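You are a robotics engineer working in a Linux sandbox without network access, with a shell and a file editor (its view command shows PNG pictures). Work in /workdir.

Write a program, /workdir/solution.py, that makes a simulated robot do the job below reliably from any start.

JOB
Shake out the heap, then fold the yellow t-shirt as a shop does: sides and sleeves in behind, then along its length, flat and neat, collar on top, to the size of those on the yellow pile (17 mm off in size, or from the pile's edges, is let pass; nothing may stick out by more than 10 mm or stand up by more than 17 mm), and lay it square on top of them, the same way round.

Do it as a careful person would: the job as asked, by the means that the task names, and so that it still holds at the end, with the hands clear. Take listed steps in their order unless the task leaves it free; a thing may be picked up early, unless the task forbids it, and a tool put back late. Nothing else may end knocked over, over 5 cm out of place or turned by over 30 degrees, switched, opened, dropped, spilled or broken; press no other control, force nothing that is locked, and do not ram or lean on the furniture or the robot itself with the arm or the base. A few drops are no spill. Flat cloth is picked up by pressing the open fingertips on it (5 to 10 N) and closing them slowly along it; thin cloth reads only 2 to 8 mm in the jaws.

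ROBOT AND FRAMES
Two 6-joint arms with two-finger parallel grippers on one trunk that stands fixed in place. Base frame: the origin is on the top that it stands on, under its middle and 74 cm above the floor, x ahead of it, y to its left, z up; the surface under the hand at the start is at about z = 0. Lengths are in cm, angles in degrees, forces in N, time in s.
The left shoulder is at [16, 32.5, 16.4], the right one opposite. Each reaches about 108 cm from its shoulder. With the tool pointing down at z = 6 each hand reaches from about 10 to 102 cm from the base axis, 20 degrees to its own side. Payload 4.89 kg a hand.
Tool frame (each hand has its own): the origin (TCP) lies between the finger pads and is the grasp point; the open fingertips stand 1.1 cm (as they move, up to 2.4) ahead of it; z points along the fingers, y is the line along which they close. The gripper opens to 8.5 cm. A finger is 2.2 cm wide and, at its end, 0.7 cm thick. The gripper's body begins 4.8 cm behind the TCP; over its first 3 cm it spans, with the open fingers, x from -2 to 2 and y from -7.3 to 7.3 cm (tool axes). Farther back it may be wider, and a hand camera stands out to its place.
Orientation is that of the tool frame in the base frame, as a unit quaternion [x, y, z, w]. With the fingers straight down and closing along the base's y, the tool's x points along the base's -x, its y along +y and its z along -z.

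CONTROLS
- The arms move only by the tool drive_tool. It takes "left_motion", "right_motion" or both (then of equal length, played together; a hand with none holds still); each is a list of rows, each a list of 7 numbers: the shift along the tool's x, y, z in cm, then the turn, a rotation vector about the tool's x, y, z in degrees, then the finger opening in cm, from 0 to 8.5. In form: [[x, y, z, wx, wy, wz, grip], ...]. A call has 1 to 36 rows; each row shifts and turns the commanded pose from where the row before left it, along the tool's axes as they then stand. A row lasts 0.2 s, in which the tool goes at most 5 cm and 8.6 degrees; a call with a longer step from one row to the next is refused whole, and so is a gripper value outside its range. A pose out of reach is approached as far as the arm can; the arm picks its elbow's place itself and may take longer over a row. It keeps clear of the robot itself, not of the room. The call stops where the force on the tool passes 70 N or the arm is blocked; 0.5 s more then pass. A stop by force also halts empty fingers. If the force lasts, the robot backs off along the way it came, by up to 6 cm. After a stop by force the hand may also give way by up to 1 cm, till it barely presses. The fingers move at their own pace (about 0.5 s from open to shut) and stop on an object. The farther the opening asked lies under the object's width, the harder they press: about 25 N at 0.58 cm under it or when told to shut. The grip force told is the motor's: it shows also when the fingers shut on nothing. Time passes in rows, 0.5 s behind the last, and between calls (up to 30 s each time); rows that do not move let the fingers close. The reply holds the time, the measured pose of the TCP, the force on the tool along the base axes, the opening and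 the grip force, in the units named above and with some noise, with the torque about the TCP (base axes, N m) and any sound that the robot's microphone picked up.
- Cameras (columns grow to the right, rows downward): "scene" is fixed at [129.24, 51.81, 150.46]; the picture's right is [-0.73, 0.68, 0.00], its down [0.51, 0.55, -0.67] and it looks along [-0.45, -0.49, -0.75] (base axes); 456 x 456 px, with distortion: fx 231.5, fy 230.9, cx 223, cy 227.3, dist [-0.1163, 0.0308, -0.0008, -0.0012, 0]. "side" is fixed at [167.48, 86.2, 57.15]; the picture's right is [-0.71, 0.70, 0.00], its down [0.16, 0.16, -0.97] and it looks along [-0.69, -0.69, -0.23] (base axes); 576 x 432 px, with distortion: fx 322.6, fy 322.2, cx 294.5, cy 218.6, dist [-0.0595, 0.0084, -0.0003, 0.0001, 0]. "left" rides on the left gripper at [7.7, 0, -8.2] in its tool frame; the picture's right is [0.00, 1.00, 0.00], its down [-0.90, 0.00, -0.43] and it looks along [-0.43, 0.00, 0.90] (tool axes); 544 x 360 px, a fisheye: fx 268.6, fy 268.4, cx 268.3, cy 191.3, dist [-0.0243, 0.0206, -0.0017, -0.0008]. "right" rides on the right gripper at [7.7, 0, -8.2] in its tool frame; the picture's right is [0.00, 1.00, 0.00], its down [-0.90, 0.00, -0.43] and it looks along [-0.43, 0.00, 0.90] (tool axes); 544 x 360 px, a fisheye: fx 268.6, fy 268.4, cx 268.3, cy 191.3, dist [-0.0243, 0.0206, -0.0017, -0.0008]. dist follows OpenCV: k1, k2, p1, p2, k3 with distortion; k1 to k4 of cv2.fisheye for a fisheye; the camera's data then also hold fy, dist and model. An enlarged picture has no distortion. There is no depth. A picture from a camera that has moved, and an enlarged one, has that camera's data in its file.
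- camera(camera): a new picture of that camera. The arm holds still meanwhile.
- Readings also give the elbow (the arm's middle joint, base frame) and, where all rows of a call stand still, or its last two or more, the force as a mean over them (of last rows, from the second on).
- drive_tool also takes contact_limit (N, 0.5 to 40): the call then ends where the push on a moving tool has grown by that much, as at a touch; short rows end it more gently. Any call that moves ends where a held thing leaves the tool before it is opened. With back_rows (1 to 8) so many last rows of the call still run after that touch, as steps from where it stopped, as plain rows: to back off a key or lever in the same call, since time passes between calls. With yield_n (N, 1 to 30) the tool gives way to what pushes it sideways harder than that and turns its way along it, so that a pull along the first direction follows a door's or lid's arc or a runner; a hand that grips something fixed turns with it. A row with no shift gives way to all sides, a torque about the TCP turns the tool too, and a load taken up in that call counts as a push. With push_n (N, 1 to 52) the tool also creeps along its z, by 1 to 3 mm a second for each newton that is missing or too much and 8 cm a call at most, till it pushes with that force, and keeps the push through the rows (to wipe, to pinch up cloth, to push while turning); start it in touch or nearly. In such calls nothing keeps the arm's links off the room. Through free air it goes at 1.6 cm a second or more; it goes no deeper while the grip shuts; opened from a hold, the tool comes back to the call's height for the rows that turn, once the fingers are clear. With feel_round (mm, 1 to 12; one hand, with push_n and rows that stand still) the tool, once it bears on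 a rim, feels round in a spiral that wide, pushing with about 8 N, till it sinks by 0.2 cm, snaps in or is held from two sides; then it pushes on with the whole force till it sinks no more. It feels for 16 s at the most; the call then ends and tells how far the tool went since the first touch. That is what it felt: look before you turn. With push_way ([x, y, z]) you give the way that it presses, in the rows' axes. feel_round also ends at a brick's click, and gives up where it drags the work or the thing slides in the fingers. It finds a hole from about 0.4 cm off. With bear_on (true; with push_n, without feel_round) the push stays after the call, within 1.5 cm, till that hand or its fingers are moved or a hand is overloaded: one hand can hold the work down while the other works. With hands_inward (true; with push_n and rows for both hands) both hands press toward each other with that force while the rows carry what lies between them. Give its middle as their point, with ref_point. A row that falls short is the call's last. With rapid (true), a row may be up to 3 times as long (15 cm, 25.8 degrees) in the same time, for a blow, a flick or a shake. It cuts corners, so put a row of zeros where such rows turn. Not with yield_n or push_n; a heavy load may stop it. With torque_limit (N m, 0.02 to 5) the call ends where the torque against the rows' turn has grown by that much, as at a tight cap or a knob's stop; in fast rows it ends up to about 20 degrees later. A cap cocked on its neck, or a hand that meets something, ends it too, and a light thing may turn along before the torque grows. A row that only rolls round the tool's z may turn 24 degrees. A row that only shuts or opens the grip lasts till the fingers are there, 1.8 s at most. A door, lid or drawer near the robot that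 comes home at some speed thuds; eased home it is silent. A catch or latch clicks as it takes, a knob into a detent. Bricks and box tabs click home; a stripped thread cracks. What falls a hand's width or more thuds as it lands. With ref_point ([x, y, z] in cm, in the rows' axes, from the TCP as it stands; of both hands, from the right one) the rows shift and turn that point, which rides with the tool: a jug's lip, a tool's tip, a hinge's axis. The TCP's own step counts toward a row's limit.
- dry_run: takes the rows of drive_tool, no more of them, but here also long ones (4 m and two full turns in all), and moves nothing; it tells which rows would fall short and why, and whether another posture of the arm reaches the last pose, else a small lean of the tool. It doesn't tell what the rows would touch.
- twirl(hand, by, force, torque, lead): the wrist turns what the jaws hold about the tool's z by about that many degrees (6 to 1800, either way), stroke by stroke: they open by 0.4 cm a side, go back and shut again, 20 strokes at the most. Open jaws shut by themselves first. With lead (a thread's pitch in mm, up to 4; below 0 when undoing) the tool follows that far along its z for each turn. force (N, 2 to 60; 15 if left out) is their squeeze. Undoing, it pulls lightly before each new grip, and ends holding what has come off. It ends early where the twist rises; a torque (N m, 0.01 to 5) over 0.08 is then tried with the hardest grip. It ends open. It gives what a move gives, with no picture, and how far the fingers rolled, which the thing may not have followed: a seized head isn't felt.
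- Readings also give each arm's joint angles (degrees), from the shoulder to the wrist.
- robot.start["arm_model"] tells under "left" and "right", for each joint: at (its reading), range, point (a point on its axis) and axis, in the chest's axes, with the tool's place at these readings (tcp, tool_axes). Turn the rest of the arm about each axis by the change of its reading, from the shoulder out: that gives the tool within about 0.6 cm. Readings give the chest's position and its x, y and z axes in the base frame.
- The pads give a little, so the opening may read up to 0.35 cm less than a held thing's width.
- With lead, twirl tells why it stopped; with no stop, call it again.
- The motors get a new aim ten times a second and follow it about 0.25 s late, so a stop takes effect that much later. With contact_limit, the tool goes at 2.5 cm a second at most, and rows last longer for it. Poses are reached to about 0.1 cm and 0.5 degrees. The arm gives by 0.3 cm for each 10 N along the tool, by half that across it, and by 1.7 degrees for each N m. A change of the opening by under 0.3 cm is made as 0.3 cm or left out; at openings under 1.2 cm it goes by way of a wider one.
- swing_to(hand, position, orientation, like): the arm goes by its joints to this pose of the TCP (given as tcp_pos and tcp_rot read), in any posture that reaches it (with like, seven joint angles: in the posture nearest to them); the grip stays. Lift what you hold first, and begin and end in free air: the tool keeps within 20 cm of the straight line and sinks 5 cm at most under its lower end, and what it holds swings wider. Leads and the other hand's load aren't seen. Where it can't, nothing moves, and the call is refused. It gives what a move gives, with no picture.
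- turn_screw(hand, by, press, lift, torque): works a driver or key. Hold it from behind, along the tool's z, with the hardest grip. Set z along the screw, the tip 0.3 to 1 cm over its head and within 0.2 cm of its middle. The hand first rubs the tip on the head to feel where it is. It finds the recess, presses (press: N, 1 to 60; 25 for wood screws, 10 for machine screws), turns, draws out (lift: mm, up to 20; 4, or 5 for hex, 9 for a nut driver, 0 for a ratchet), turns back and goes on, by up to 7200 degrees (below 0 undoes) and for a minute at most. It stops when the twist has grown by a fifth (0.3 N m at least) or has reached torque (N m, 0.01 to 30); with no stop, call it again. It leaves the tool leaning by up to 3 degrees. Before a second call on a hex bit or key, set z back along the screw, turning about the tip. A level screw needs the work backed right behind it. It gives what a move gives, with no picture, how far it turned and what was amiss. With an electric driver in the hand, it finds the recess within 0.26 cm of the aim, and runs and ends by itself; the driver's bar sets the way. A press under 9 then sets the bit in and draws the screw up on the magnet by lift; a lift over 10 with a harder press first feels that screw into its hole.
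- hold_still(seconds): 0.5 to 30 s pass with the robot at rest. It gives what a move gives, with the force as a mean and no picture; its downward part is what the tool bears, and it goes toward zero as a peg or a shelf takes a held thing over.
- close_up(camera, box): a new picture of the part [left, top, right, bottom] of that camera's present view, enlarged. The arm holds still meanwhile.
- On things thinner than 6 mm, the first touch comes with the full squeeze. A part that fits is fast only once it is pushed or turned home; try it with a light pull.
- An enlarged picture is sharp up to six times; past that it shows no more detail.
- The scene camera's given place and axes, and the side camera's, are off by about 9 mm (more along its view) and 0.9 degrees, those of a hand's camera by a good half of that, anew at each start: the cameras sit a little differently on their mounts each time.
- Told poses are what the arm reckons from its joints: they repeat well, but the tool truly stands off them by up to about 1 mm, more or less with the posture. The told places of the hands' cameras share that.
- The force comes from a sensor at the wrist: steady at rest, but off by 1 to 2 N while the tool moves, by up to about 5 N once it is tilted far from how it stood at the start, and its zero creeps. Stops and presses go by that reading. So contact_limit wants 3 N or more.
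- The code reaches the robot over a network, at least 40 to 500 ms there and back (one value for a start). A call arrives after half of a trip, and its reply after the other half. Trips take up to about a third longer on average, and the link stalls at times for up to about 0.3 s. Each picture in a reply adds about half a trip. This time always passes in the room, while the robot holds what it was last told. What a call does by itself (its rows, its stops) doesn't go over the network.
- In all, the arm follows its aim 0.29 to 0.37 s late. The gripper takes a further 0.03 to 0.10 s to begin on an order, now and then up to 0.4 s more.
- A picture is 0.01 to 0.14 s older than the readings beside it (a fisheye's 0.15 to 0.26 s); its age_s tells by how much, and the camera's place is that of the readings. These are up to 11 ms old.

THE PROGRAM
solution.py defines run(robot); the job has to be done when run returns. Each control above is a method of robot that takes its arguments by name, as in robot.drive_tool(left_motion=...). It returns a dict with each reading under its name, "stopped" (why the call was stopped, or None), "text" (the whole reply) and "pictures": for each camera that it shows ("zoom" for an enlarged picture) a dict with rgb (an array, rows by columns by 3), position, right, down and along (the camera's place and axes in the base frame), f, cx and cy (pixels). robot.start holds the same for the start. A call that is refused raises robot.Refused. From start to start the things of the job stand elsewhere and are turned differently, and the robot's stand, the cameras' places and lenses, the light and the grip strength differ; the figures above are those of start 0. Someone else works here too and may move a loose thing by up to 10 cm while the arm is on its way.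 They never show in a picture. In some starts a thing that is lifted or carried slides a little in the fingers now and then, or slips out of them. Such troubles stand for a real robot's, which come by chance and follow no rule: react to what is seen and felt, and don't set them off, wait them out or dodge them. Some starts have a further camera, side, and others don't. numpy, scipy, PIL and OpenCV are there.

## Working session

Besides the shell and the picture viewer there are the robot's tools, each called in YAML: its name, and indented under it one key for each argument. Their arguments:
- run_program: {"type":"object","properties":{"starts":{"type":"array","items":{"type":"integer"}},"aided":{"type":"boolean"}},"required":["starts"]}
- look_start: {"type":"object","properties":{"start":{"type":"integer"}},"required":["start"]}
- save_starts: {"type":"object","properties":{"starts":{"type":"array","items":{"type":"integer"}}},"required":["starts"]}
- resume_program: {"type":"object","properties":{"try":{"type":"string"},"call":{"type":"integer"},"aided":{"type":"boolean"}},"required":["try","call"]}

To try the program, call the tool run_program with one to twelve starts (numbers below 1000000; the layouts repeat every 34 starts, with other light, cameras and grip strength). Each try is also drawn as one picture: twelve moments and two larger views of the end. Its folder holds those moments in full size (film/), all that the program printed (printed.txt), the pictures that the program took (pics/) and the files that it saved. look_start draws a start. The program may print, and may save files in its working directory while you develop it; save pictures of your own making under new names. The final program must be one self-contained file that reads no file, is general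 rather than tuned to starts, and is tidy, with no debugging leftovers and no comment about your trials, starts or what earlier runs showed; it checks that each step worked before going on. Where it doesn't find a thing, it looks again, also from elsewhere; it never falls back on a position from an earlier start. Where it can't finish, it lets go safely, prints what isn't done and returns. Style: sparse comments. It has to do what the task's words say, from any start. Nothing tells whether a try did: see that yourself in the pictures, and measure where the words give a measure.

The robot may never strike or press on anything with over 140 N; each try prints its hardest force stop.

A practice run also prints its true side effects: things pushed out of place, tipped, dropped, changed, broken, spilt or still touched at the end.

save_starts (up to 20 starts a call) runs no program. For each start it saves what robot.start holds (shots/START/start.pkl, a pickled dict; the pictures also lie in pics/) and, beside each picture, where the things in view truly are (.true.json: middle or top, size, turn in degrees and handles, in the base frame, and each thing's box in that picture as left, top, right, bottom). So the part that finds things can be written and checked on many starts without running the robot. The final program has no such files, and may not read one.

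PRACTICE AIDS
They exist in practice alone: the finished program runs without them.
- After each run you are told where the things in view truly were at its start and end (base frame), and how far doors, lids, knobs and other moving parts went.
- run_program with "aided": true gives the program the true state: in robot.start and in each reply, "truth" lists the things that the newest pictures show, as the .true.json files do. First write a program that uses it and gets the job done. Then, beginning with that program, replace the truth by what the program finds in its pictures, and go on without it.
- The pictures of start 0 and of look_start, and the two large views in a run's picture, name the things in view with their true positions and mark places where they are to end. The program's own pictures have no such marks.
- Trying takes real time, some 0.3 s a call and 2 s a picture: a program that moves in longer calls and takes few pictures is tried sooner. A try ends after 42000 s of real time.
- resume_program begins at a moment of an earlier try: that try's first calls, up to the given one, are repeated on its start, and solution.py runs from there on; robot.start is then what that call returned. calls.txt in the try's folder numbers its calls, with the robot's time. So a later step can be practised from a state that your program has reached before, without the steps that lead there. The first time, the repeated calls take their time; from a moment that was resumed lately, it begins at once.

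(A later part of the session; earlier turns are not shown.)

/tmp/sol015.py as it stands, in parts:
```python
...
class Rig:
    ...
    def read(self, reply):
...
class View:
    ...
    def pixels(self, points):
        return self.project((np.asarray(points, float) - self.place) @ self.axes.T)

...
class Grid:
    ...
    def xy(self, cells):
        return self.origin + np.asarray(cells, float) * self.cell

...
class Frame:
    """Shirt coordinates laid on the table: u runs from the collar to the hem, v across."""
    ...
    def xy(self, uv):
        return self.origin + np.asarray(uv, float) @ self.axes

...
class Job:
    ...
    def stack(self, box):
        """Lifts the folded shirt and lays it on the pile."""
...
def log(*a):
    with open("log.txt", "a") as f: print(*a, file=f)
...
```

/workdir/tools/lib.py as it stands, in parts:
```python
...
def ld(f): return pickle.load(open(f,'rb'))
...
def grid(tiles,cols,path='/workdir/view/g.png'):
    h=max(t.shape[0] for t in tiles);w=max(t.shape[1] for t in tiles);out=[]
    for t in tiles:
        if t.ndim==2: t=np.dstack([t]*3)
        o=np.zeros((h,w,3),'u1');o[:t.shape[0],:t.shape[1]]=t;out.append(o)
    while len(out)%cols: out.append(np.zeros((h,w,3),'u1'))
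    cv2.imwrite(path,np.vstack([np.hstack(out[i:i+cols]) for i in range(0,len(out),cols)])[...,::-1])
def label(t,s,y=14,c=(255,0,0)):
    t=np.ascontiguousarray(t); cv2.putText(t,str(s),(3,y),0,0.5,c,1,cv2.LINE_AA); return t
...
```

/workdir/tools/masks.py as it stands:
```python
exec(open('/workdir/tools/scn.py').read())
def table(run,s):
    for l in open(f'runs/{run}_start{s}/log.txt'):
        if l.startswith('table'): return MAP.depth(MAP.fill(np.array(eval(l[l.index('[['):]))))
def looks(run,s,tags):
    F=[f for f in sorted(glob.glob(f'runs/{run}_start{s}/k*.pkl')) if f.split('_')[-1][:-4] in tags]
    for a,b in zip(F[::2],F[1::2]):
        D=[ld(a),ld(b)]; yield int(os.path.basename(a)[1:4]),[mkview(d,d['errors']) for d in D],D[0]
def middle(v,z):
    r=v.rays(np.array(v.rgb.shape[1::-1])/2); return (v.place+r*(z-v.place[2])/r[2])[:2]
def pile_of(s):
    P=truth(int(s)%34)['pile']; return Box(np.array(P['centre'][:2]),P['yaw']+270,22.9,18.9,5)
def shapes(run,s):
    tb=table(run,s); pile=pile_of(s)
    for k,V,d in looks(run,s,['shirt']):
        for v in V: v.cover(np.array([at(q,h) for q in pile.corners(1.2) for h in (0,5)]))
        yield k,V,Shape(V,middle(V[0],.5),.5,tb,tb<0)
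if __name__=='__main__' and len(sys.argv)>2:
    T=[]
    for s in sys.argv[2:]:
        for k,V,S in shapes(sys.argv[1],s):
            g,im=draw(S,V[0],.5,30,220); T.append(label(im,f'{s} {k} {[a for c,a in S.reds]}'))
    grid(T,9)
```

View /workdir/view/g.png

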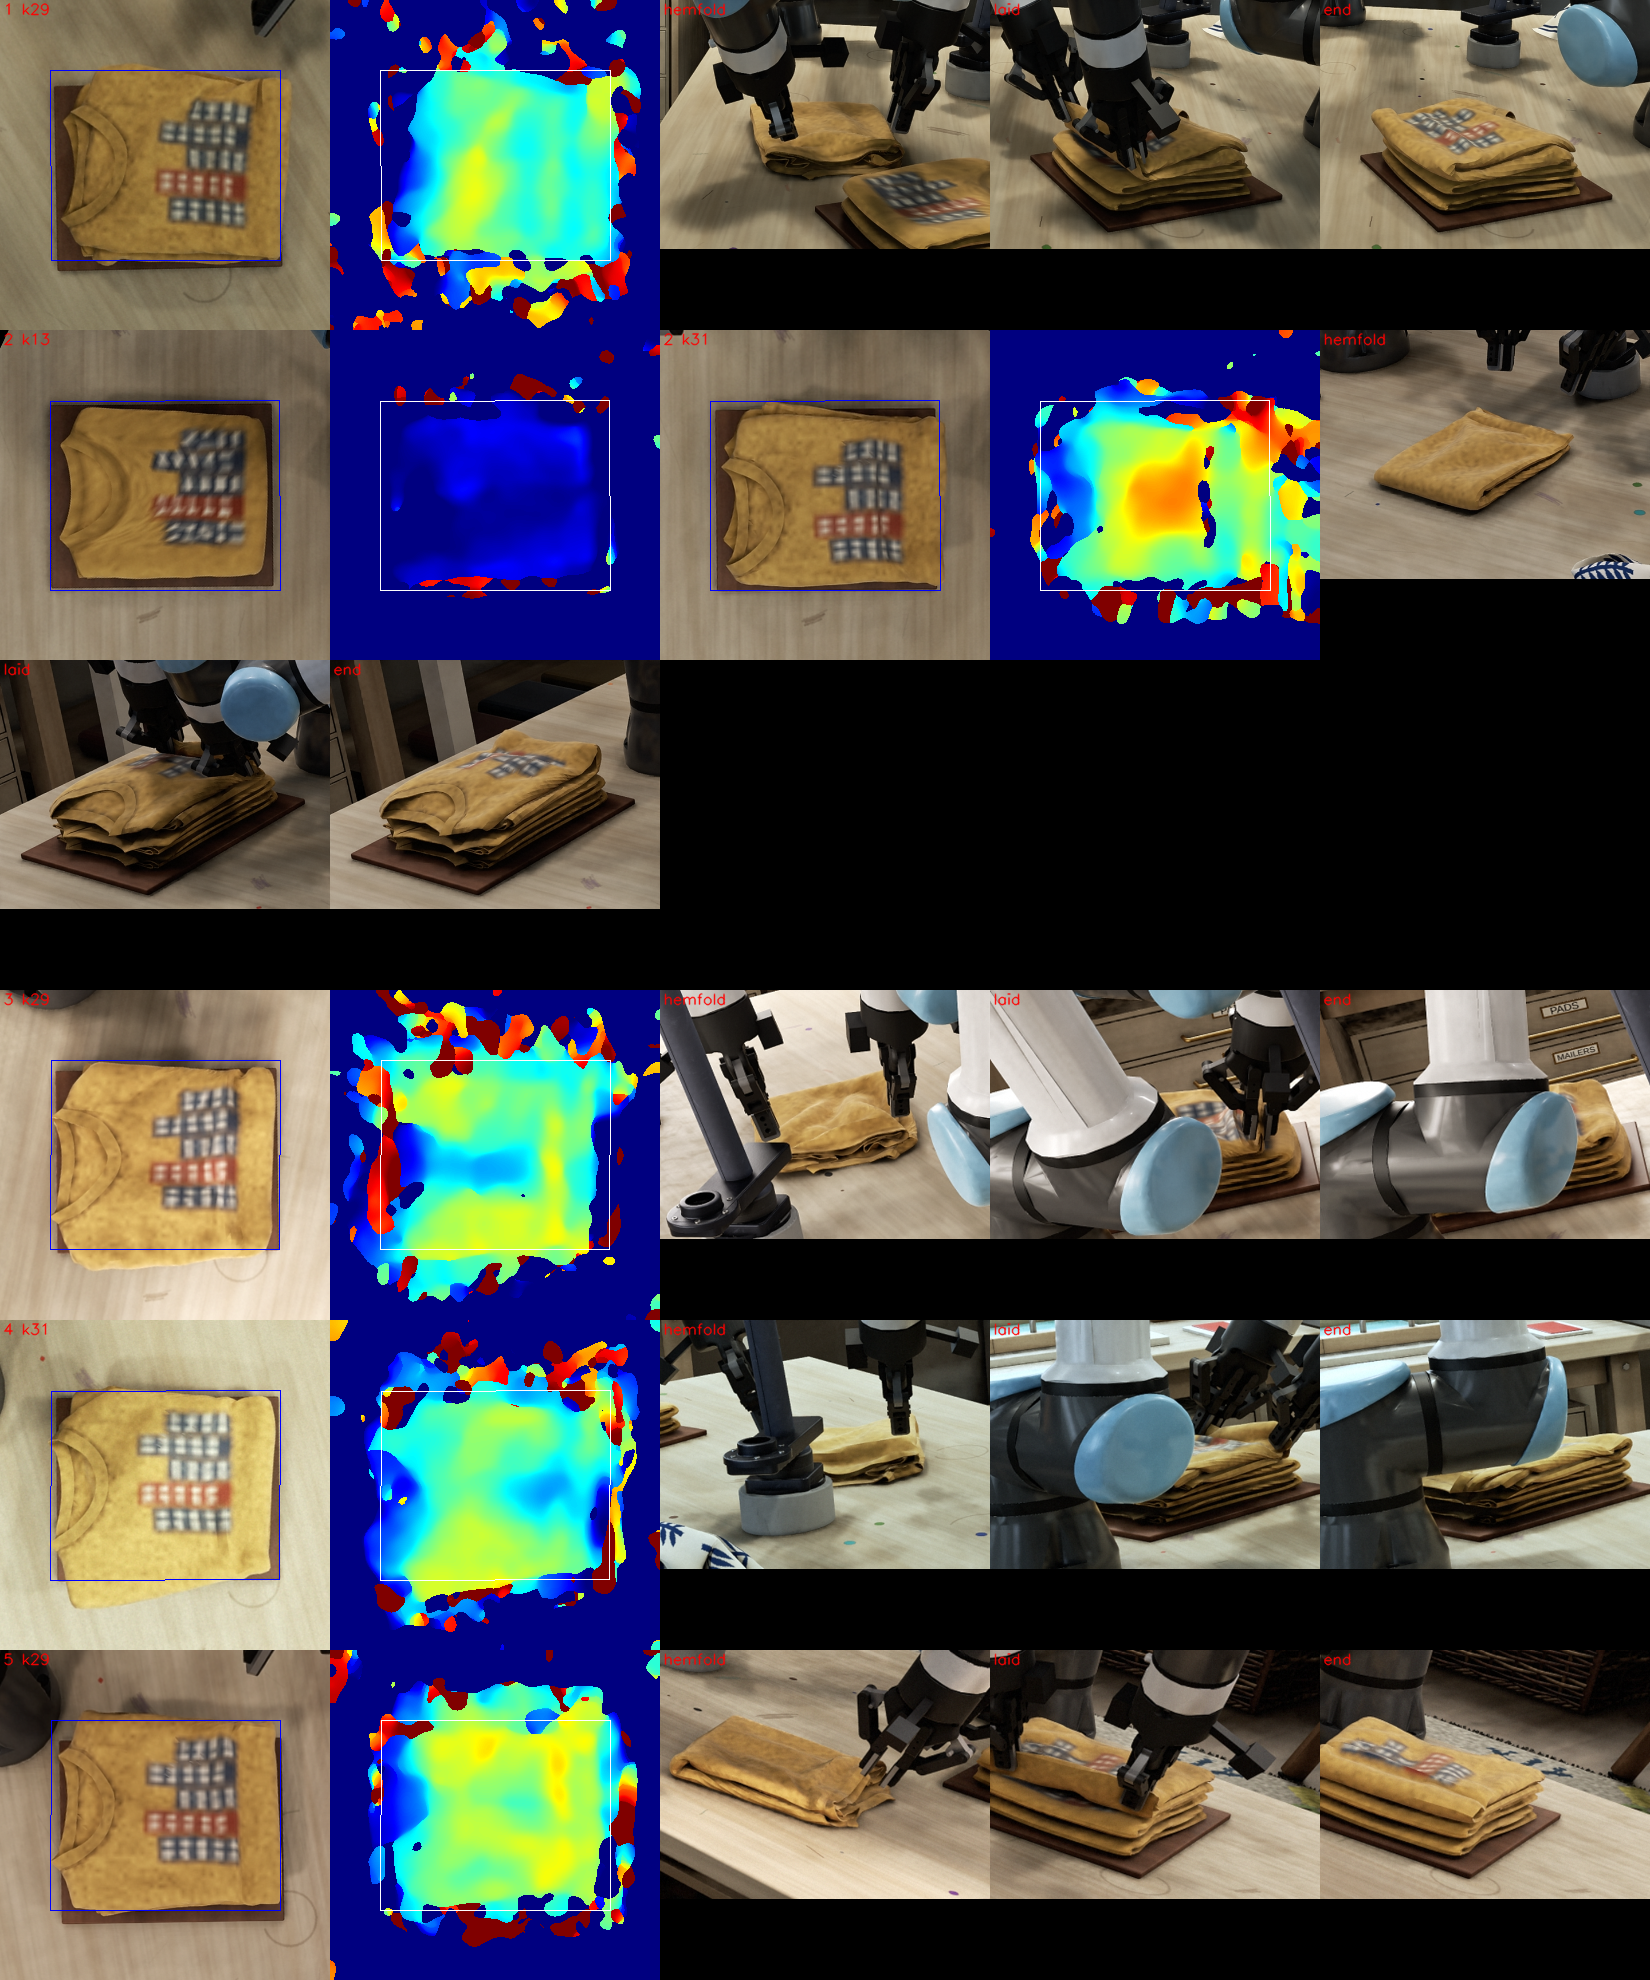

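```bash
cd /workdir; export OMP_NUM_THREADS=1; python tools/fin.py 015 9 13 14 19 22; grep -E "^(pinched|stack)" runs/015_start{3,4,13,22,9,19,14}/log.txt | grep -A1 stack | cut -c1-260
```

```text
9 29 relief p10/50/90/99 [7.  7.3 7.9 8.4]
13 29 relief p10/50/90/99 [6.6 7.3 8.  8.4]
14 31 relief p10/50/90/99 [ 6.1  8.2  8.7 10.1]
19 27 relief p10/50/90/99 [7.  7.7 8.7 9.5]
22 29 relief p10/50/90/99 [7.2 7.7 8.2 8.5]
runs/015_start3/log.txt:stack [20.6 -1.5] [28.8 21.5 18.9] 15.6 [[[34.3, 14.9, 2.8, -61.2, 2.2, 12.6, 0.0], [41.7, 1.3, 2.8, 118.8, 11.8, -4.9, 0.0]]] [[32.4, 33.1, 9.1, 32.9, -4.4, -20.7, 0.0], [45.4, 40.6, 8.7, 212.9, 19.0, -29.4, 0.0]]
runs/015_start3/log.txt:pinched t=340.3 real=3800 l:[32.58, 13.91, 3.05] F[1.0, 0.0, 8.6] w0.79 r:[40.02, 0.4, 3.14] F[0.9, 0.1, 9.5] w0.89 
--
runs/015_start4/log.txt:stack [13.4 -2.3] [14.4 21.6 19.2] 13.2 [[[30.7, 10.5, 2.8, -75.6, 4.0, 16.5, 0.0], [34.7, -4.9, 2.8, 284.4, 10.2, -7.7, 0.0]]] [[37.4, 26.7, 8.7, 61.0, -10.7, -39.8, 0.0], [45.6, 39.9, 8.5, 421.0, 19.0, -27.7, 0.0]]
runs/015_start4/log.txt:pinched t=358.7 real=3871 l:[28.76, 9.96, 2.97] F[1.6, -1.1, 8.2] w0.79 r:[32.82, -5.48, 3.12] F[1.4, -0.6, 10.5] w0.72 
--
runs/015_start13/log.txt:stack [20.2 -8.9] [33.8 22.4 19.6] 8.2 [[[32.9, 9.4, 2.8, -56.2, 1.1, 12.8, 0.0], [41.9, -4.1, 2.8, 123.8, 12.2, -3.9, 0.0]]] [[32.2, 25.9, 9.0, 31.6, -6.5, -27.5, 0.0], [45.9, 34.4, 9.0, 211.6, 14.7, -14.4, 0.0]]
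runs/015_start13/log.txt:pinched t=326.2 real=3828 l:[31.4, 8.23, 3.06] F[4.0, 0.2, 10.6] w0.76 r:[40.27, -5.11, 3.06] F[0.2, 1.6, 11.0] w0.76 
--
runs/015_start22/log.txt:stack [42.8 20.1] [240.9  21.5  19.3] 5.6 [[[26.3, 6.6, 2.8, -29.1, -12.6, -2.1, 0.0], [40.1, -1.1, 2.8, 150.9, 4.9, -11.9, 0.0]]] [[46.9, 42.5, 9.2, -130.9, 21.7, -5.5, 0.0], [36.8, 30.7, 9.2, 49.1, 8.6, -20.7, 0.0]]
runs/015_start22/log.txt:pinched t=288.4 real=3418 l:[27.37, 8.42, 2.99] F[-0.1, -2.2, 5.4] w0.8 r:[41.15, 0.73, 3.02] F[-2.7, -1.8, 9.1] w0.84 
--
runs/015_start9/log.txt:stack [22.4  9.7] [329.6  21.6  20. ] 7.9 [[[43.8, 6.7, 2.8, -120.4, 12.0, 4.6, 0.0], [35.4, -7.6, 2.8, 59.6, 1.8, -12.7, 0.0]]] [[32.5, -42.3, 8.9, -56.7, 16.7, 11.0, 0.0], [40.9, -55.8, 9.0, 123.3, 13.8, -2.9, 0.0]]
runs/015_start9/log.txt:pinched t=333.3 real=3662 l:[42.15, 7.73, 3.05] F[1.4, -1.6, 6.8] w0.81 r:[33.72, -6.57, 3.0] F[1.6, -0.6, 5.7] w0.81 
--
runs/015_start19/log.txt:stack [24.2 12.4] [329.2  21.1  18.2] 4.3 [[[44.6, 8.8, 2.8, -120.8, 12.0, 4.5, 0.0], [37.0, -3.9, 2.8, 59.2, 1.7, -12.7, 0.0]]] [[43.4, -36.2, 9.2, -117.0, -11.0, 22.4, 0.0], [37.1, -49.4, 9.3, 63.0, -13.4, -4.4, 0.0]]
runs/015_start19/log.txt:pinched t=272.0 real=2940 l:[42.93, 9.83, 3.04] F[2.4, -2.2, 9.1] w0.79 r:[35.41, -2.82, 3.02] F[2.2, -0.6, 10.0] w0.85 
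--
runs/015_start14/log.txt:stack [16.5  1.8] [352.2  21.6  18.4] 20.6 [[[37.2, 6.5, 2.8, -97.8, 9.3, 8.8, 0.0], [35.2, -8.4, 2.8, 82.2, 6.6, -11.0, 0.0]]] [[27.0, -46.0, 8.7, -65.2, 34.2, 21.3, 0.0], [32.6, -59.0, 8.9, 114.8, 27.2, 12.6, 0.0]]
runs/015_start14/log.txt:pinched t=308.4 real=3547 l:[35.24, 6.74, 3.01] F[2.1, -1.8, 10.0] w0.8 r:[33.37, -8.04, 3.11] F[2.4, 1.6, 8.4] w0.87 
```

View /workdir/view/g.png

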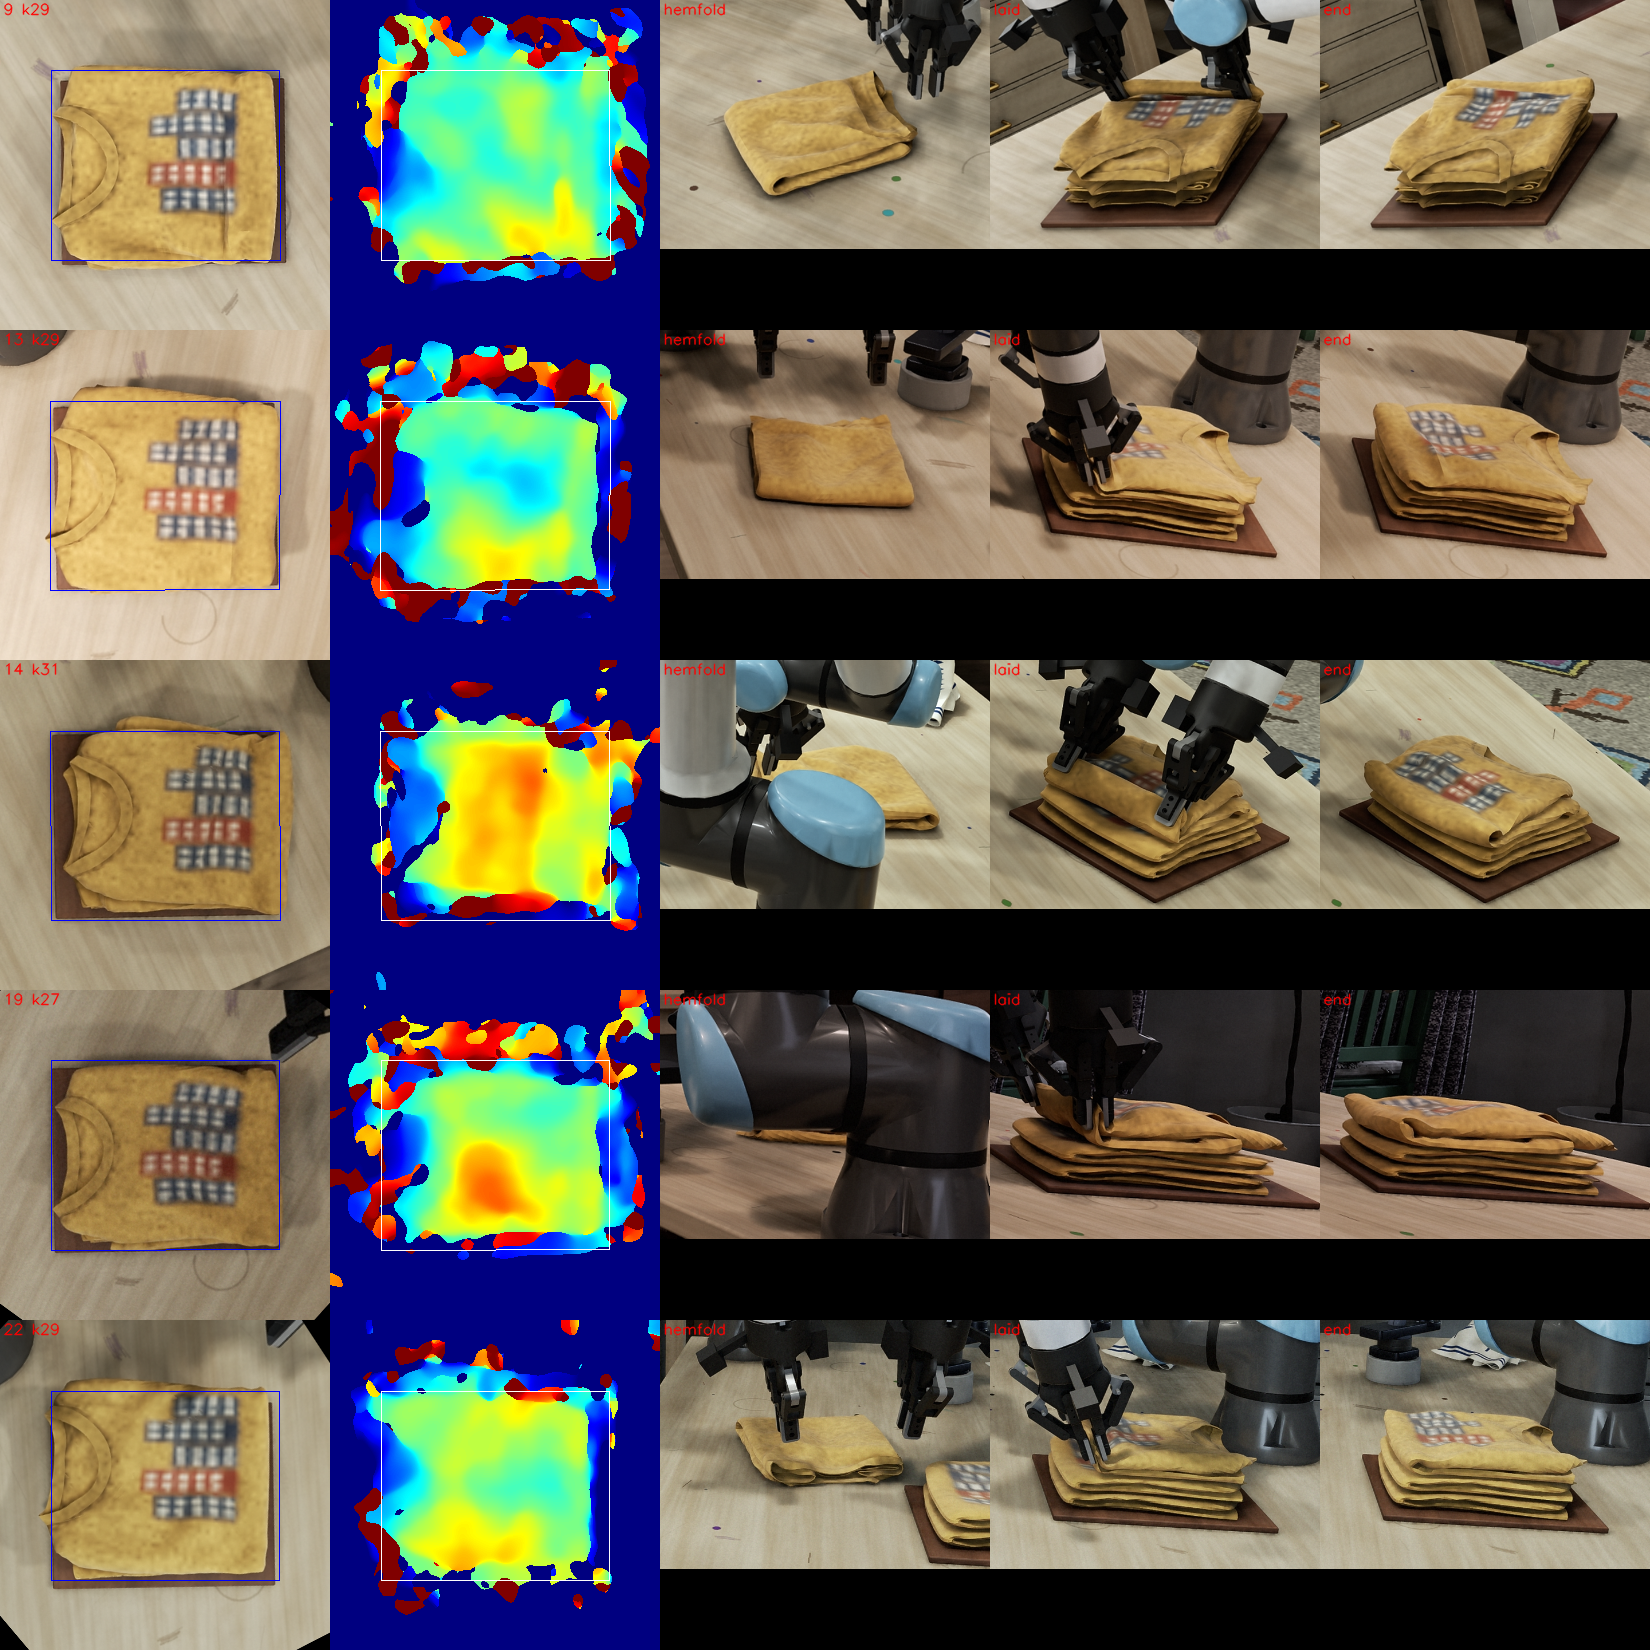

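```bash
cd /workdir; export OMP_NUM_THREADS=1; python - <<'EOF'
exec(open('/workdir/tools/lib.py').read())
for s in (4,):
    f=sorted(glob.glob(f'runs/015_start{s}/k*final.pkl'))[-1]; d=ld(f)
    for t in d['truth']:
        if 'shirt' in t['name']: print(t)
    print(d['pic']['rgb'].shape)
EOF
ls runs/015_start4 | head -60; for s in 2 3 4 9 22 14; do echo == $s; grep -A1 -E "^(side|fold)" runs/015_start$s/log.txt | grep -v -E "^(--|press)" | tr -d '\n' | sed -E 's/(side|fold)/\n\1/g; s/np\.//g; s/  +/ /g' | cut -c1-330; echo; done
```

```text
{'name': 'yellow t-shirt', 'centre': [35.1, 38.5, 6.2], 'corners': [[32.8, 53.0, 7.5], [21.8, 34.5, 6.1], [38.9, 25.7, 6.9], [47.5, 40.4, 6.8]], 'top_z': 8.1, 'own_corners': [[25.5, 39.2, 5.5], [32.5, 52.5, 5.9], [35.5, 43.0, 6.0], [30.8, 36.8, 5.6]], 'lies_open': 0.3, 'neck': [25.5, 44.5, 5.1]}
{'name': 'folded yellow t-shirt', 'centre': [34.4, 38.4, 3.9], 'size': [18.9, 22.9, 2.1], 'yaw': 60.0, 'tilt': 0, 'foot_top_z': [2.9, 5.0]}
{'name': 'folded yellow t-shirt', 'centre': [34.2, 38.7, 1.8], 'size': [18.9, 22.9, 2.1], 'yaw': 59.0, 'tilt': 0, 'foot_top_z': [0.6, 3.0]}
(544, 544, 3)
calls.txt
film
film.png
k001_survey.pkl
k002_survey.pkl
k003_survey.pkl
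k004_survey.pkl
k005_survey.pkl
k006_survey.pkl
k007_survey.pkl
k008_survey.pkl
k009_pile.pkl
k010_pile.pkl
k011_shirt.pkl
k012_shirt.pkl
k013_shirt.pkl
k014_shirt.pkl
k015_shirt.pkl
k016_shirt.pkl
k017_shirt.pkl
k018_shirt.pkl
k019_shirt.pkl
k020_shirt.pkl
k021_shirt.pkl
k022_shirt.pkl
k023_shirt.pkl
k024_shirt.pkl
k025_side-hemfold.pkl
k026_shirt.pkl
k027_shirt.pkl
k028_pile.pkl
k029_pile.pkl
k030_side-laid.pkl
k031_final.pkl
k032_final.pkl
k033_side-end.pkl
k034_pilebox.pkl
log.txt
pics
printed.txt
solution.py
== 2

side 1 frame [14.9 -3.6] -1.9 edge [ 7.1 12. 15. 17.9 19.2 20.2 20.3 17.7 16. 15.7 15.8 15.8 15.9 15.8 15.8 15.9 16. 15.8 15.9 16. ] [True_, True_]
fold [[12.0, 18.6], [42.4, 14.9]] 1.1 [[[27.5, 14.6, 2.4, -1.9, -10.0, 0.3, 0.0], [57.8, 9.9, 2.5, 358.1, 15.0, -0.5, 0.0]]] [[27.1, -5.0, 3.6, -1.9, -6.0, -29.8, 0.0], [57.2, -2.3, 3.6, 358.1, 9.0, -30.3, 0.0]]
side 1 frame [15.1 -3.7] -1.5 edge [7. 9.3 9.3 9.2 9.1 8.9 8.7 8.6 8.5 8.7 8.8 8.8 8.8 8.9 9. 9. 9.1 9.1 9. 9. ] [False_, False_]
side -1 frame [15.1 -3.9] -1.3 edge [ 9.6 13.9 17.9 20.2 20.6 21.3 21.3 19.2 17.8 16. 15.9 15.8 15.8 15.8 15.7 15.7 15.6 15.6 15.5 15.5] [True_, True_]
fold [[8.8, -19.0], [42.4, -14.4]] 1.8 [[[57.2, -19.3, 2.4, -181.3, 10.0, -0.2, 0.0], [23.5, -23.1, 2.4, -1.3, 10.0, -0.2, 0.0]]] [[57.4, -8.2, 3.6, -181.3, 10.7, 29.8, 0.0], [23.1, -2.8, 3.5, -1.3, -9.3, 30.2, 0.0]]
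side -1 frame [15.4 -4.1] -1.1 edge [6.1 6.2 6.6 6.9 6.9 7.3 7.4 7.4 7.8 7.9 8.1 8.2 8.2 8.4 8.5 8.5 8.5 8.6 8.6 8.5] [False_, False_]

== 3

side 1 frame [18.9 -3.2] 29.7 edge [ 6.4 11.9 16.5 19.3 19.2 19.4 18.9 18.9 18.7 15.8 15.7 15.6 15.7 15.7 15.7 15.8 15.7 15.7 15.8 15.8] [True_, True_]
fold [[9.4, 18.1], [42.4, 14.8]] 3.3 [[[17.9, 17.0, 2.5, 29.7, -17.4, -9.9, 0.0], [48.4, 30.6, 2.4, 389.7, 4.3, 2.5, 0.0]]] [[27.1, 1.8, 3.6, 29.7, 6.2, -31.0, 0.0], [53.9, 21.0, 3.6, 389.7, 19.2, -23.6, 0.0]]
side 1 frame [18.9 -2.2] 28.6 edge [5.8 7.9 8.5 8.8 8.8 8.8 8.8 8.9 9. 9.2 9.3 9.4 9.3 9.3 9.3 9.2 9.2 9.1 9. 8.9] [False_, False_]
side -1 frame [19.2 -2.8] 29.3 edge [ 8.6 13.2 16.6 18.9 19.3 19. 18.1 18.6 19. 15.4 15.3 15.3 15.3 15.2 15.1 15.2 15.1 15. 14.9 14.8] [True_, True_]
fold [[10.4, -18.2], [42.4, -13.7]] 0.4 [[[62.9, 6.0, 2.4, -150.7, 8.7, 4.9, 0.0], [37.2, -13.5, 2.4, 29.3, -8.7, -4.9, 0.0]]] [[58.5, 13.8, 3.6, -150.7, -6.0, 31.1, 0.0], [28.5, 2.1, 3.6, 29.3, -23.4, 21.3, 0.0]]
side -1 frame [19.4 -2.5] 29.4 edge [8.6 9.1 9.4 9.6 9.6 9.5 9.5 9.4 9.4 9.3 9.3 9.3 9.2 9.2 9.2 9.2 9.1 9. 9. 8.9] [False_, False_]

== 4

side 1 frame [10.9 -3.2] 15.3 edge [ 6.5 9.5 16.4 18.7 19.3 19.7 17.9 18.1 16.9 15.7 15.8 15.7 15.8 15.8 15.7 15.8 15.8 15.8 15.8 15.9] [True_, True_]
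fold [[9.9, 17.9], [42.4, 14.8]] 2.5 [[[15.7, 16.7, 2.4, 15.3, 4.8, 1.3, 0.0], [47.9, 22.3, 2.4, 375.3, 9.6, 2.6, 0.0]]] [[19.9, -0.2, 3.6, 15.3, 3.1, -30.3, 0.0], [50.8, 11.5, 3.6, 375.3, 17.6, -26.3, 0.0]]
side 1 frame [11.3 -3.4] 16.6 edge [ 6.8 8.8 10.1 9.8 9.8 9.7 9.5 9.5 9.5 9.4 9.4 9.3 9.3 9.2 9.2 9.2 9.1 9. 9. 8.9] [False_, False_]
side -1 frame [11.2 -2.8] 14.9 edge [ 7. 11.7 15.3 17.9 19.5 20.4 21. 20.9 19.6 15.4 15.4 15.4 15.3 15.4 15.2 15.1 15. 14.9 14.8 14.8] [True_, True_]
fold [[12.3, -19.0], [42.4, -13.7]] 1.0 [[[55.7, -5.2, 2.4, -165.1, 9.7, 2.6, 0.0], [27.9, -18.0, 2.4, 14.9, -4.8, -1.3, 0.0]]] [[53.3, 3.5, 3.6, -165.1, 2.0, 31.6, 0.0], [22.9, 0.9, 3.6, 14.9, -12.5, 27.7, 0.0]]
side -1 frame [11.9 -3.5] 15.7 edge [6.6 8.6 8.7 8.8 9. 8.9 8.7 8.8 8.8 8.9 9. 9. 9.1 9.1 9.2 9.3 9.3 9.4 9.3 9.2] [False_, False_]

== 9

side 1 frame [20.1 10.7] 331.7 edge [ 6. 12.3 16.3 19.2 19.7 19.3 18.8 17.8 16.6 15.8 15.9 15.9 15.9 15.8 15.7 15.8 15.7 15.8 15.8 15.7] [True_, True_]
fold [[10.0, 18.5], [42.4, 14.7]] 0.4 [[[37.7, 22.2, 2.4, -28.3, -8.8, 4.7, 0.0], [64.4, 3.5, 2.4, 151.7, 8.8, -4.7, 0.0]]] [[28.9, 5.8, 3.6, -28.3, -23.0, -21.7, 0.0], [59.2, -6.2, 3.6, 151.7, -5.4, -31.2, 0.0]]
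side 1 frame [20.1 10.3] 332.4 edge [6. 9.1 9.4 9.6 9.4 9.4 9.2 9.2 9.2 9.2 9.2 9.1 9. 9. 8.9 8.8 8.8 8.6 8.6 8.4] [False_, False_]
side -1 frame [20.3 10.6] 330.7 edge [ 7.7 12.4 15.6 16.7 18.3 19.3 19.7 19.2 16.2 15.1 15. 14.9 14.8 14.8 14.7 14.7 14.6 14.6 14.5 14.5] [True_, True_]
fold [[11.9, -17.6], [42.4, -13.4]] 0.4 [[[22.1, -10.5, 2.4, -29.3, -8.7, 4.9, 0.0], [50.8, -21.8, 2.4, 150.7, 8.7, -4.9, 0.0]]] [[30.3, 4.1, 3.6, -29.3, 5.9, 31.1, 0.0], [54.8, -14.5, 3.6, 150.7, 23.4, 21.3, 0.0]]
side -1 frame [20.5 9.7] 330.8 edge [7.7 8.5 9.1 9.5 9.6 9.5 9.5 9.5 9.5 9.5 9.4 9.5 9.7 9.7 9.7 9.6 9.7 9.6 9.7 9.6] [False_, False_]

== 22

side 1 frame [45.5 20.7] 239.1 edge [ 6.5 11.8 16.7 19.4 20.1 20.8 21.1 20.9 20.2 16. 15.9 15.8 15.9 15.7 15.7 15.7 15.8 15.7 15.5 15.4] [True_, True_]
fold [[9.9, 18.6], [42.4, 14.3]] 1.4 [[[56.4, 2.7, 2.4, 59.1, 5.1, 8.6, 0.0], [36.0, -23.0, 2.4, 59.1, -5.1, -8.6, 0.0]]] [[40.2, 12.4, 3.6, 59.1, -20.6, 24.0, 0.0], [27.6, -17.5, 3.7, 59.1, -21.4, 12.8, 0.0]]
side 1 frame [45.7 20.4] 239.1 edge [6.3 6.8 7.4 7.7 7.8 7.7 7.8 7.9 8. 8.3 8.5 8.5 8.6 8.7 8.9 8.9 9. 9. 9. 9. ] [False_, False_]
side -1 frame [43.8 21.5] 241.8 edge [ 7.5 12.4 15.8 17.6 17.9 17.9 17.7 18.1 17.8 14.2 14.3 14.4 14.5 14.6 14.6 14.7 14.8 14.8 14.9 15.1] [True_, True_]
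fold [[9.4, -16.5], [42.4, -14.2]] 2.5 [[[24.8, 21.1, 2.4, -118.2, 0.0, 0.0, 0.0], [11.3, -9.2, 2.4, 61.8, -4.7, -8.8, 0.0]]] [[38.0, 14.5, 3.5, -118.2, 31.2, -5.4, 0.0], [20.2, -13.7, 3.6, 61.8, 24.1, -18.6, 0.0]]
side -1 frame [44.2 20.7] 240.1 edge [7.8 8.6 9.5 9.8 9.9 9.9 9.9 9.8 9.8 9.9 9.9 9.8 9.7 9.6 9.6 9.5 9.3 9.2 9.2 9.1] [False_, False_]

== 14

side 1 frame [14.3 -2.1] 358.8 edge [ 7.3 12.1 17. 17.8 18.4 19.1 19.7 19.6 17.8 15.7 15.7 15.6 15.6 15.6 15.7 15.7 15.6 15.6 15.7 15.7] [True_, True_]
fold [[8.7, 16.6], [42.4, 14.8]] 2.8 [[[23.3, 14.3, 2.4, -1.2, -5.0, 0.1, 0.0], [57.4, 11.8, 2.5, 358.8, 25.0, -0.5, 0.0]]] [[23.0, -0.6, 3.6, -1.2, -5.6, -29.9, 0.0], [56.5, 0.4, 3.7, 358.8, 9.3, -30.2, 0.0]]
side 1 frame [14.9 -1.1] 358.0 edge [6.6 7.9 8.2 8.4 8.7 8.8 8.6 8.7 8.8 8.9 8.9 9. 9.1 9.1 9.2 9.1 9.1 9.2 9.1 9.1] [False_, False_]
side -1 frame [14.8 -2.1] 359.3 edge [ 8.4 12.8 16. 20. 23.5 23.7 22.3 21.1 19.8 15.4 15.4 15.4 15.3 15.3 15.3 15.3 15.2 15.2 15.2 15. ] [True_, True_]
fold [[11.1, -22.3], [42.4, -13.9]] 1.5 [[[25.7, -24.6, 2.4, -0.7, 0.0, 0.0, 0.0], [57.0, -16.5, 2.4, 359.3, 5.0, -0.1, 0.0]]] [[25.6, 1.7, 3.5, -0.7, -9.6, 30.1, 0.0], [57.3, -7.1, 3.6, 359.3, 10.4, 29.9, 0.0]]
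side -1 frame [15.3 -1.3] 357.2 edge [ 9.2 13.5 16.8 19.3 22.8 24.2 23.3 22.2 20.9 16. 15.8 15.8 15.7 15.8 15.7 15.6 15.5 15.4 15.1 14.8] [True_, True_]
fold [[11.9, -22.7], [42.4, -13.2]] 1.4 [[[26.0, -24.6, 2.4, -2.8, 0.0, 0.0, 0.0], [57.0, -16.6, 2.4, 357.2, 5.0, -0.2, 0.0]]] [[27.0, 2.5, 3.5, -2.8, -8.5, 30.5, 0.0], [57.6, -8.5, 3.6, 357.2, 11.5, 29.5, 0.0]]
side -1 frame [15.1 0.3] 355.4 edge [6.3 6.8 7.2 7.5 7.5 7.5 7.6 7.8 8.1 8.3 8.4 8.6 8.6 8.7 8.9 9. 9. 9.1 9.1 9.1] [False_, False_]
```

```bash
cd /workdir; cat > /tmp/folds.py <<'EOF'
import re,glob,sys,numpy as np
for run in sys.argv[1:]:
  for f in sorted(glob.glob(f'runs/{run}_start*/log.txt'),key=lambda f:int(re.search(r'start(\d+)',f)[1])):
    t=open(f).read(); t=re.sub(r'\n (?=[ \d])(?!   )',' ',t) if False else t
    L=[]; 
    for l in t.split('\n'):
        if L and L[-1].count('[')>L[-1].count(']'): L[-1]+=l
        else: L.append(l)
    half=None; fold=None
    for l in L:
        if l.startswith('pile [') and half is None: half=float(re.findall(r'[-\d.]+',l)[4])/2
        if l.startswith('fold'): g=eval(l[5:l.index(']]')+2]); P=eval(l[l.index('[[['):l.index(']]]')+3]); E=eval(l[l.rindex('[[['):]); fold=dict(g=g,P=P,E=E,pre=edge,fr=fr); continue
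        if l.startswith('pinched') and fold is not None: fold['w']=[float(x) for x in re.findall(r' w([-\d.]+)',l)]
        if l.startswith('side'):
            edge=np.array(re.findall(r'[-\d.]+',l[l.index('edge'):l.rindex('[')]),float); fr=[float(x) for x in re.findall(r'[-\d.]+',l[l.index('frame'):l.index('edge')])]
            if fold and 'w' in fold:
                a=np.radians(fold['fr'][2]); way=np.array([np.cos(a),np.sin(a)]); k=int(np.argmin(np.array(fold['P'][0])[:,:2]@way))
                inw=-np.sign(fold['g'][1][1])*np.array([-way[1],way[0]]); ro=np.array(fold['E'][0])[:,4:6]
                print(f.split('/')[1],l[:7],'grip %.1f %.1f'%tuple(fold['g'][0]),'w sl %.2f hem %.2f'%(fold['w'][k],fold['w'][1-k]),'roll %2.0f,%3.0f'%(ro[k]@inw,ro[k]@way),'err u8 %.1f u14 %.1f u24 %.1f u38 %.1f'%tuple(edge[[3,6,11,18]]-half),'pre',fold['pre'][2:9])
            fold=None
EOF
python /tmp/folds.py 014 015
```

```text
<string>:1: SyntaxWarning: list indices must be integers or slices, not tuple; perhaps you missed a comma?
Traceback (most recent call last):
  File "/tmp/folds.py", line 12, in <module>
    if l.startswith('fold'): g=eval(l[5:l.index(']]')+2]); P=eval(l[l.index('[[['):l.index(']]]')+3]); E=eval(l[l.rindex('[[['):]); fold=dict(g=g,P=P,E=E,pre=edge,fr=fr); continue
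                                                                                                         ~~~~^^^^^^^^^^^^^^^^^^^^^
  File "<string>", line 1, in <module>
TypeError: list indices must be integers or slices, not tuple
```

```bash
cd /workdir; sed -i "s/E=eval(l\[l.rindex('\[\[\['):\])/E=[eval(l[l.index(']]]')+4:])]/" /tmp/folds.py; python /tmp/folds.py 014 015 2>&1 | cut -c1-200
```

```text
014_start2 side 1  grip 8.8 16.9 w sl 0.36 hem 0.29 roll 30, -5 err u8 -1.4 u14 -1.2 u24 -0.7 u38 -0.1 pre [17.1 17.9 18.  19.2 20.5 19.9 17.7]
014_start2 side -1 grip 8.3 -16.9 w sl 0.29 hem 0.21 roll 30,-10 err u8 -0.2 u14 -0.2 u24 -0.1 u38 -0.1 pre [17.5 17.9 17.9 18.2 18.2 16.8 14.8]
014_start4 side 1  grip 11.7 18.2 w sl 0.29 hem 0.29 roll 30,-10 err u8 0.2 u14 -0.2 u24 -0.0 u38 0.2 pre [16.9 18.1 19.2 19.8 19.6 19.6 19.1]
014_start4 side -1 grip 11.2 -22.1 w sl 0.29 hem 0.48 roll 30,-10 err u8 -0.5 u14 -0.4 u24 -0.3 u38 -0.4 pre [16.7 19.7 23.3 23.2 22.6 21.3 20. ]
014_start7 side 1  grip 11.3 22.3 w sl 0.19 hem 0.35 roll 30,-10 err u8 -0.8 u14 -0.6 u24 -0.3 u38 -0.3 pre [16.2 20.  23.3 23.5 22.8 21.4 20.1]
014_start7 side -1 grip 11.7 -21.7 w sl 0.32 hem 0.48 roll 30, -5 err u8 -0.1 u14 0.1 u24 0.2 u38 -0.5 pre [15.2 17.4 21.9 22.9 21.9 21.2 20. ]
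014_start10 side 1  grip 11.4 20.6 w sl 0.40 hem 0.24 roll 30,-10 err u8 -0.3 u14 -0.4 u24 -0.2 u38 0.3 pre [15.9 18.9 20.9 21.9 21.5 20.6 19.9]
014_start10 side -1 grip 10.5 -22.3 w sl 0.36 hem 0.20 roll 20, -5 err u8 -0.1 u14 -0.1 u24 -0.3 u38 0.1 pre [17.1 21.7 23.6 23.2 21.9 20.9 19.8]
014_start14 side 1  grip 9.5 19.0 w sl 0.72 hem 0.21 roll 25, -5 err u8 -1.2 u14 -1.1 u24 -0.5 u38 -0.3 pre [16.8 20.1 20.6 20.1 19.6 19.7 19.8]
014_start14 side -1 grip 11.9 -17.2 w sl 0.44 hem 0.40 roll 30,-10 err u8 -2.1 u14 -1.7 u24 -0.8 u38 -0.4 pre [15.2 16.5 18.1 18.6 18.5 18.1 16.8]
014_start17 side 1  grip 12.1 19.5 w sl 0.37 hem 0.43 roll 30,-10 err u8 -0.6 u14 -0.6 u24 -0.3 u38 -0.1 pre [16.4 18.3 20.  21.1 20.6 19.2 17.7]
014_start17 side -1 grip 9.0 -18.5 w sl 0.40 hem 0.19 roll 30,-10 err u8 -0.3 u14 -0.2 u24 -0.4 u38 -0.2 pre [17.6 19.7 19.8 19.5 19.2 19.1 18.2]
014_start29 side 1  grip 11.8 22.3 w sl 0.19 hem 0.25 roll 30,-10 err u8 -0.3 u14 -0.1 u24 0.0 u38 0.1 pre [16.2 19.5 21.6 23.7 23.  21.8 20.6]
014_start29 side -1 grip 10.8 -22.3 w sl 0.28 hem 0.31 roll 30,-10 err u8 -0.1 u14 -0.2 u24 -0.2 u38 -0.2 pre [15.8 20.8 23.9 23.3 22.  20.3 19.3]
015_start1 side 1  grip 10.8 21.5 w sl 0.29 hem 0.35 roll 25,-10 err u8 -1.2 u14 -1.1 u24 -0.7 u38 -0.1 pre [14.4 19.4 22.9 22.5 21.7 20.7 19.7]
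015_start1 side -1 grip 10.1 -19.2 w sl 0.48 hem 0.29 roll 30,-10 err u8 -3.5 u14 -2.7 u24 -1.4 u38 -0.1 pre [15.6 19.  20.7 20.6 20.4 19.8 19.5]
015_start2 side 1  grip 12.0 18.6 w sl 0.36 hem 0.32 roll 30, -5 err u8 0.1 u14 -0.4 u24 -0.3 u38 -0.1 pre [15.  17.9 19.2 20.2 20.3 17.7 16. ]
015_start2 side -1 grip 8.8 -19.0 w sl 0.29 hem 0.32 roll 30,-10 err u8 -2.2 u14 -1.7 u24 -0.9 u38 -0.5 pre [17.9 20.2 20.6 21.3 21.3 19.2 17.8]
015_start3 side 1  grip 9.4 18.1 w sl 0.60 hem 0.31 roll 30,-10 err u8 -0.6 u14 -0.6 u24 -0.0 u38 -0.4 pre [16.5 19.3 19.2 19.4 18.9 18.9 18.7]
015_start3 side -1 grip 10.4 -18.2 w sl 0.67 hem 0.31 roll 30,-10 err u8 0.2 u14 0.1 u24 -0.1 u38 -0.4 pre [16.6 18.9 19.3 19.  18.1 18.6 19. ]
015_start4 side 1  grip 9.9 17.9 w sl 0.24 hem 0.41 roll 30, -5 err u8 0.4 u14 0.1 u24 -0.1 u38 -0.4 pre [16.4 18.7 19.3 19.7 17.9 18.1 16.9]
015_start4 side -1 grip 12.3 -19.0 w sl 0.43 hem 0.24 roll 30, -5 err u8 -0.6 u14 -0.7 u24 -0.4 u38 -0.1 pre [15.3 17.9 19.5 20.4 21.  20.9 19.6]
015_start5 side 1  grip 10.3 18.0 w sl 0.56 hem 0.23 roll 30,-10 err u8 -1.6 u14 -1.4 u24 -0.8 u38 0.1 pre [15.9 18.4 19.2 19.7 20.4 20.4 20. ]
015_start5 side -1 grip 9.4 -19.8 w sl 0.56 hem 0.56 roll 30,-10 err u8 1.1 u14 0.8 u24 0.2 u38 -0.2 pre [16.6 20.8 21.  21.1 20.1 19.3 17.6]
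015_start9 side 1  grip 10.0 18.5 w sl 0.31 hem 0.31 roll 30,-10 err u8 0.2 u14 -0.2 u24 -0.3 u38 -0.8 pre [16.3 19.2 19.7 19.3 18.8 17.8 16.6]
015_start9 side -1 grip 11.9 -17.6 w sl 0.28 hem 0.20 roll 30,-10 err u8 0.1 u14 0.1 u24 0.1 u38 0.3 pre [15.6 16.7 18.3 19.3 19.7 19.2 16.2]
015_start13 side 1  grip 11.6 21.8 w sl 0.45 hem 0.64 roll 20,-10 err u8 -1.0 u14 -0.9 u24 -0.6 u38 0.1 pre [15.2 17.9 22.3 23.3 22.4 21.1 19.6]
015_start13 side -1 grip 9.5 -17.7 w sl 0.59 hem 0.36 roll 30,-10 err u8 0.4 u14 0.3 u24 0.3 u38 0.1 pre [17.  18.7 19.2 19.2 18.3 17.4 16.3]
015_start14 side 1  grip 8.7 16.6 w sl 0.47 hem 0.44 roll 30, -5 err u8 -1.0 u14 -0.8 u24 -0.4 u38 -0.3 pre [17.  17.8 18.4 19.1 19.7 19.6 17.8]
015_start14 side -1 grip 11.1 -22.3 w sl 0.00 hem 0.25 roll 30,-10 err u8 9.9 u14 13.9 u24 6.4 u38 5.7 pre [16.  20.  23.5 23.7 22.3 21.1 19.8]
015_start14 side -1 grip 11.9 -22.7 w sl 0.25 hem 0.25 roll 30,-10 err u8 -1.9 u14 -1.8 u24 -0.8 u38 -0.3 pre [16.8 19.3 22.8 24.2 23.3 22.2 20.9]
015_start19 side 1  grip 13.6 21.9 w sl 0.72 hem 0.29 roll 30,-10 err u8 0.9 u14 -0.6 u24 -0.3 u38 -0.1 pre [12.5 16.7 19.9 22.6 23.3 22.4 20.9]
015_start19 side -1 grip 11.9 -18.6 w sl 0.65 hem 0.65 roll 30,-10 err u8 0.3 u14 0.3 u24 -0.0 u38 -0.5 pre [14.4 17.8 19.3 20.1 19.9 19.7 18.2]
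015_start22 side 1  grip 9.9 18.6 w sl 0.52 hem 0.28 roll 30,-10 err u8 -1.7 u14 -1.6 u24 -0.9 u38 -0.4 pre [16.7 19.4 20.1 20.8 21.1 20.9 20.2]
015_start22 side -1 grip 9.4 -16.5 w sl 0.20 hem 0.20 roll 30,-10 err u8 0.4 u14 0.5 u24 0.4 u38 -0.2 pre [15.8 17.6 17.9 17.9 17.7 18.1 17.8]
```

```bash
cd /workdir; export OMP_NUM_THREADS=1; cat > tools/strips.py <<'EOF'
"""strips.py RUN starts: flat shirt, after each fold, in the shirt's own frame"""
import sys; ARGS=sys.argv[1:]; sys.argv=sys.argv[:1]
exec(open('/workdir/tools/masks.py').read())
run=ARGS[0]; T=[]; C=0.16
for s in ARGS[1:]:
    t=open(f'runs/{run}_start{s}/log.txt').read(); m=re.search(r'side 1 frame \[ *([-\d.]+) +([-\d.]+) *\] ([-\d.]+)',t)
    if not m: continue
    F=Frame((float(m[1]),float(m[2])),float(m[3])); k0=int(re.findall(r'\n +(\d+) shirt',t[:m.start()])[-2]) if ' shirt [[' in t else None
    L=list(looks(run,s,['shirt'])); L=[l for l in L if l[0]>=k0] if k0 else L[-4:]
    L=L[:1]+L[1:2]+L[-2:]
    for j,(k,V,d) in enumerate(L):
        w=26 if j<1 else 13; lo,hi=(-26,26) if j==0 else (-26,13) if j==1 else (-13,13)
        uv=np.stack(np.meshgrid(np.arange(-3,47,C),np.arange(lo,hi,C),indexing='ij'),-1)
        im=cv2.remap(V[0].rgb,V[0].pixels(np.dstack([F.xy(uv),0.8+0*uv[...,0]])).astype('f4'),None,1)
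        for v in (-9.45,9.45): im[::4,int((v-lo)/C)]=(0,0,255)
        L[j]=label(im,f'{s} k{k}')
    T.append(np.hstack(L))
grid(T,2)
EOF
python tools/strips.py 015 1 2 3 4 5 9 13 14 19 22
```

```text
(no output)
```

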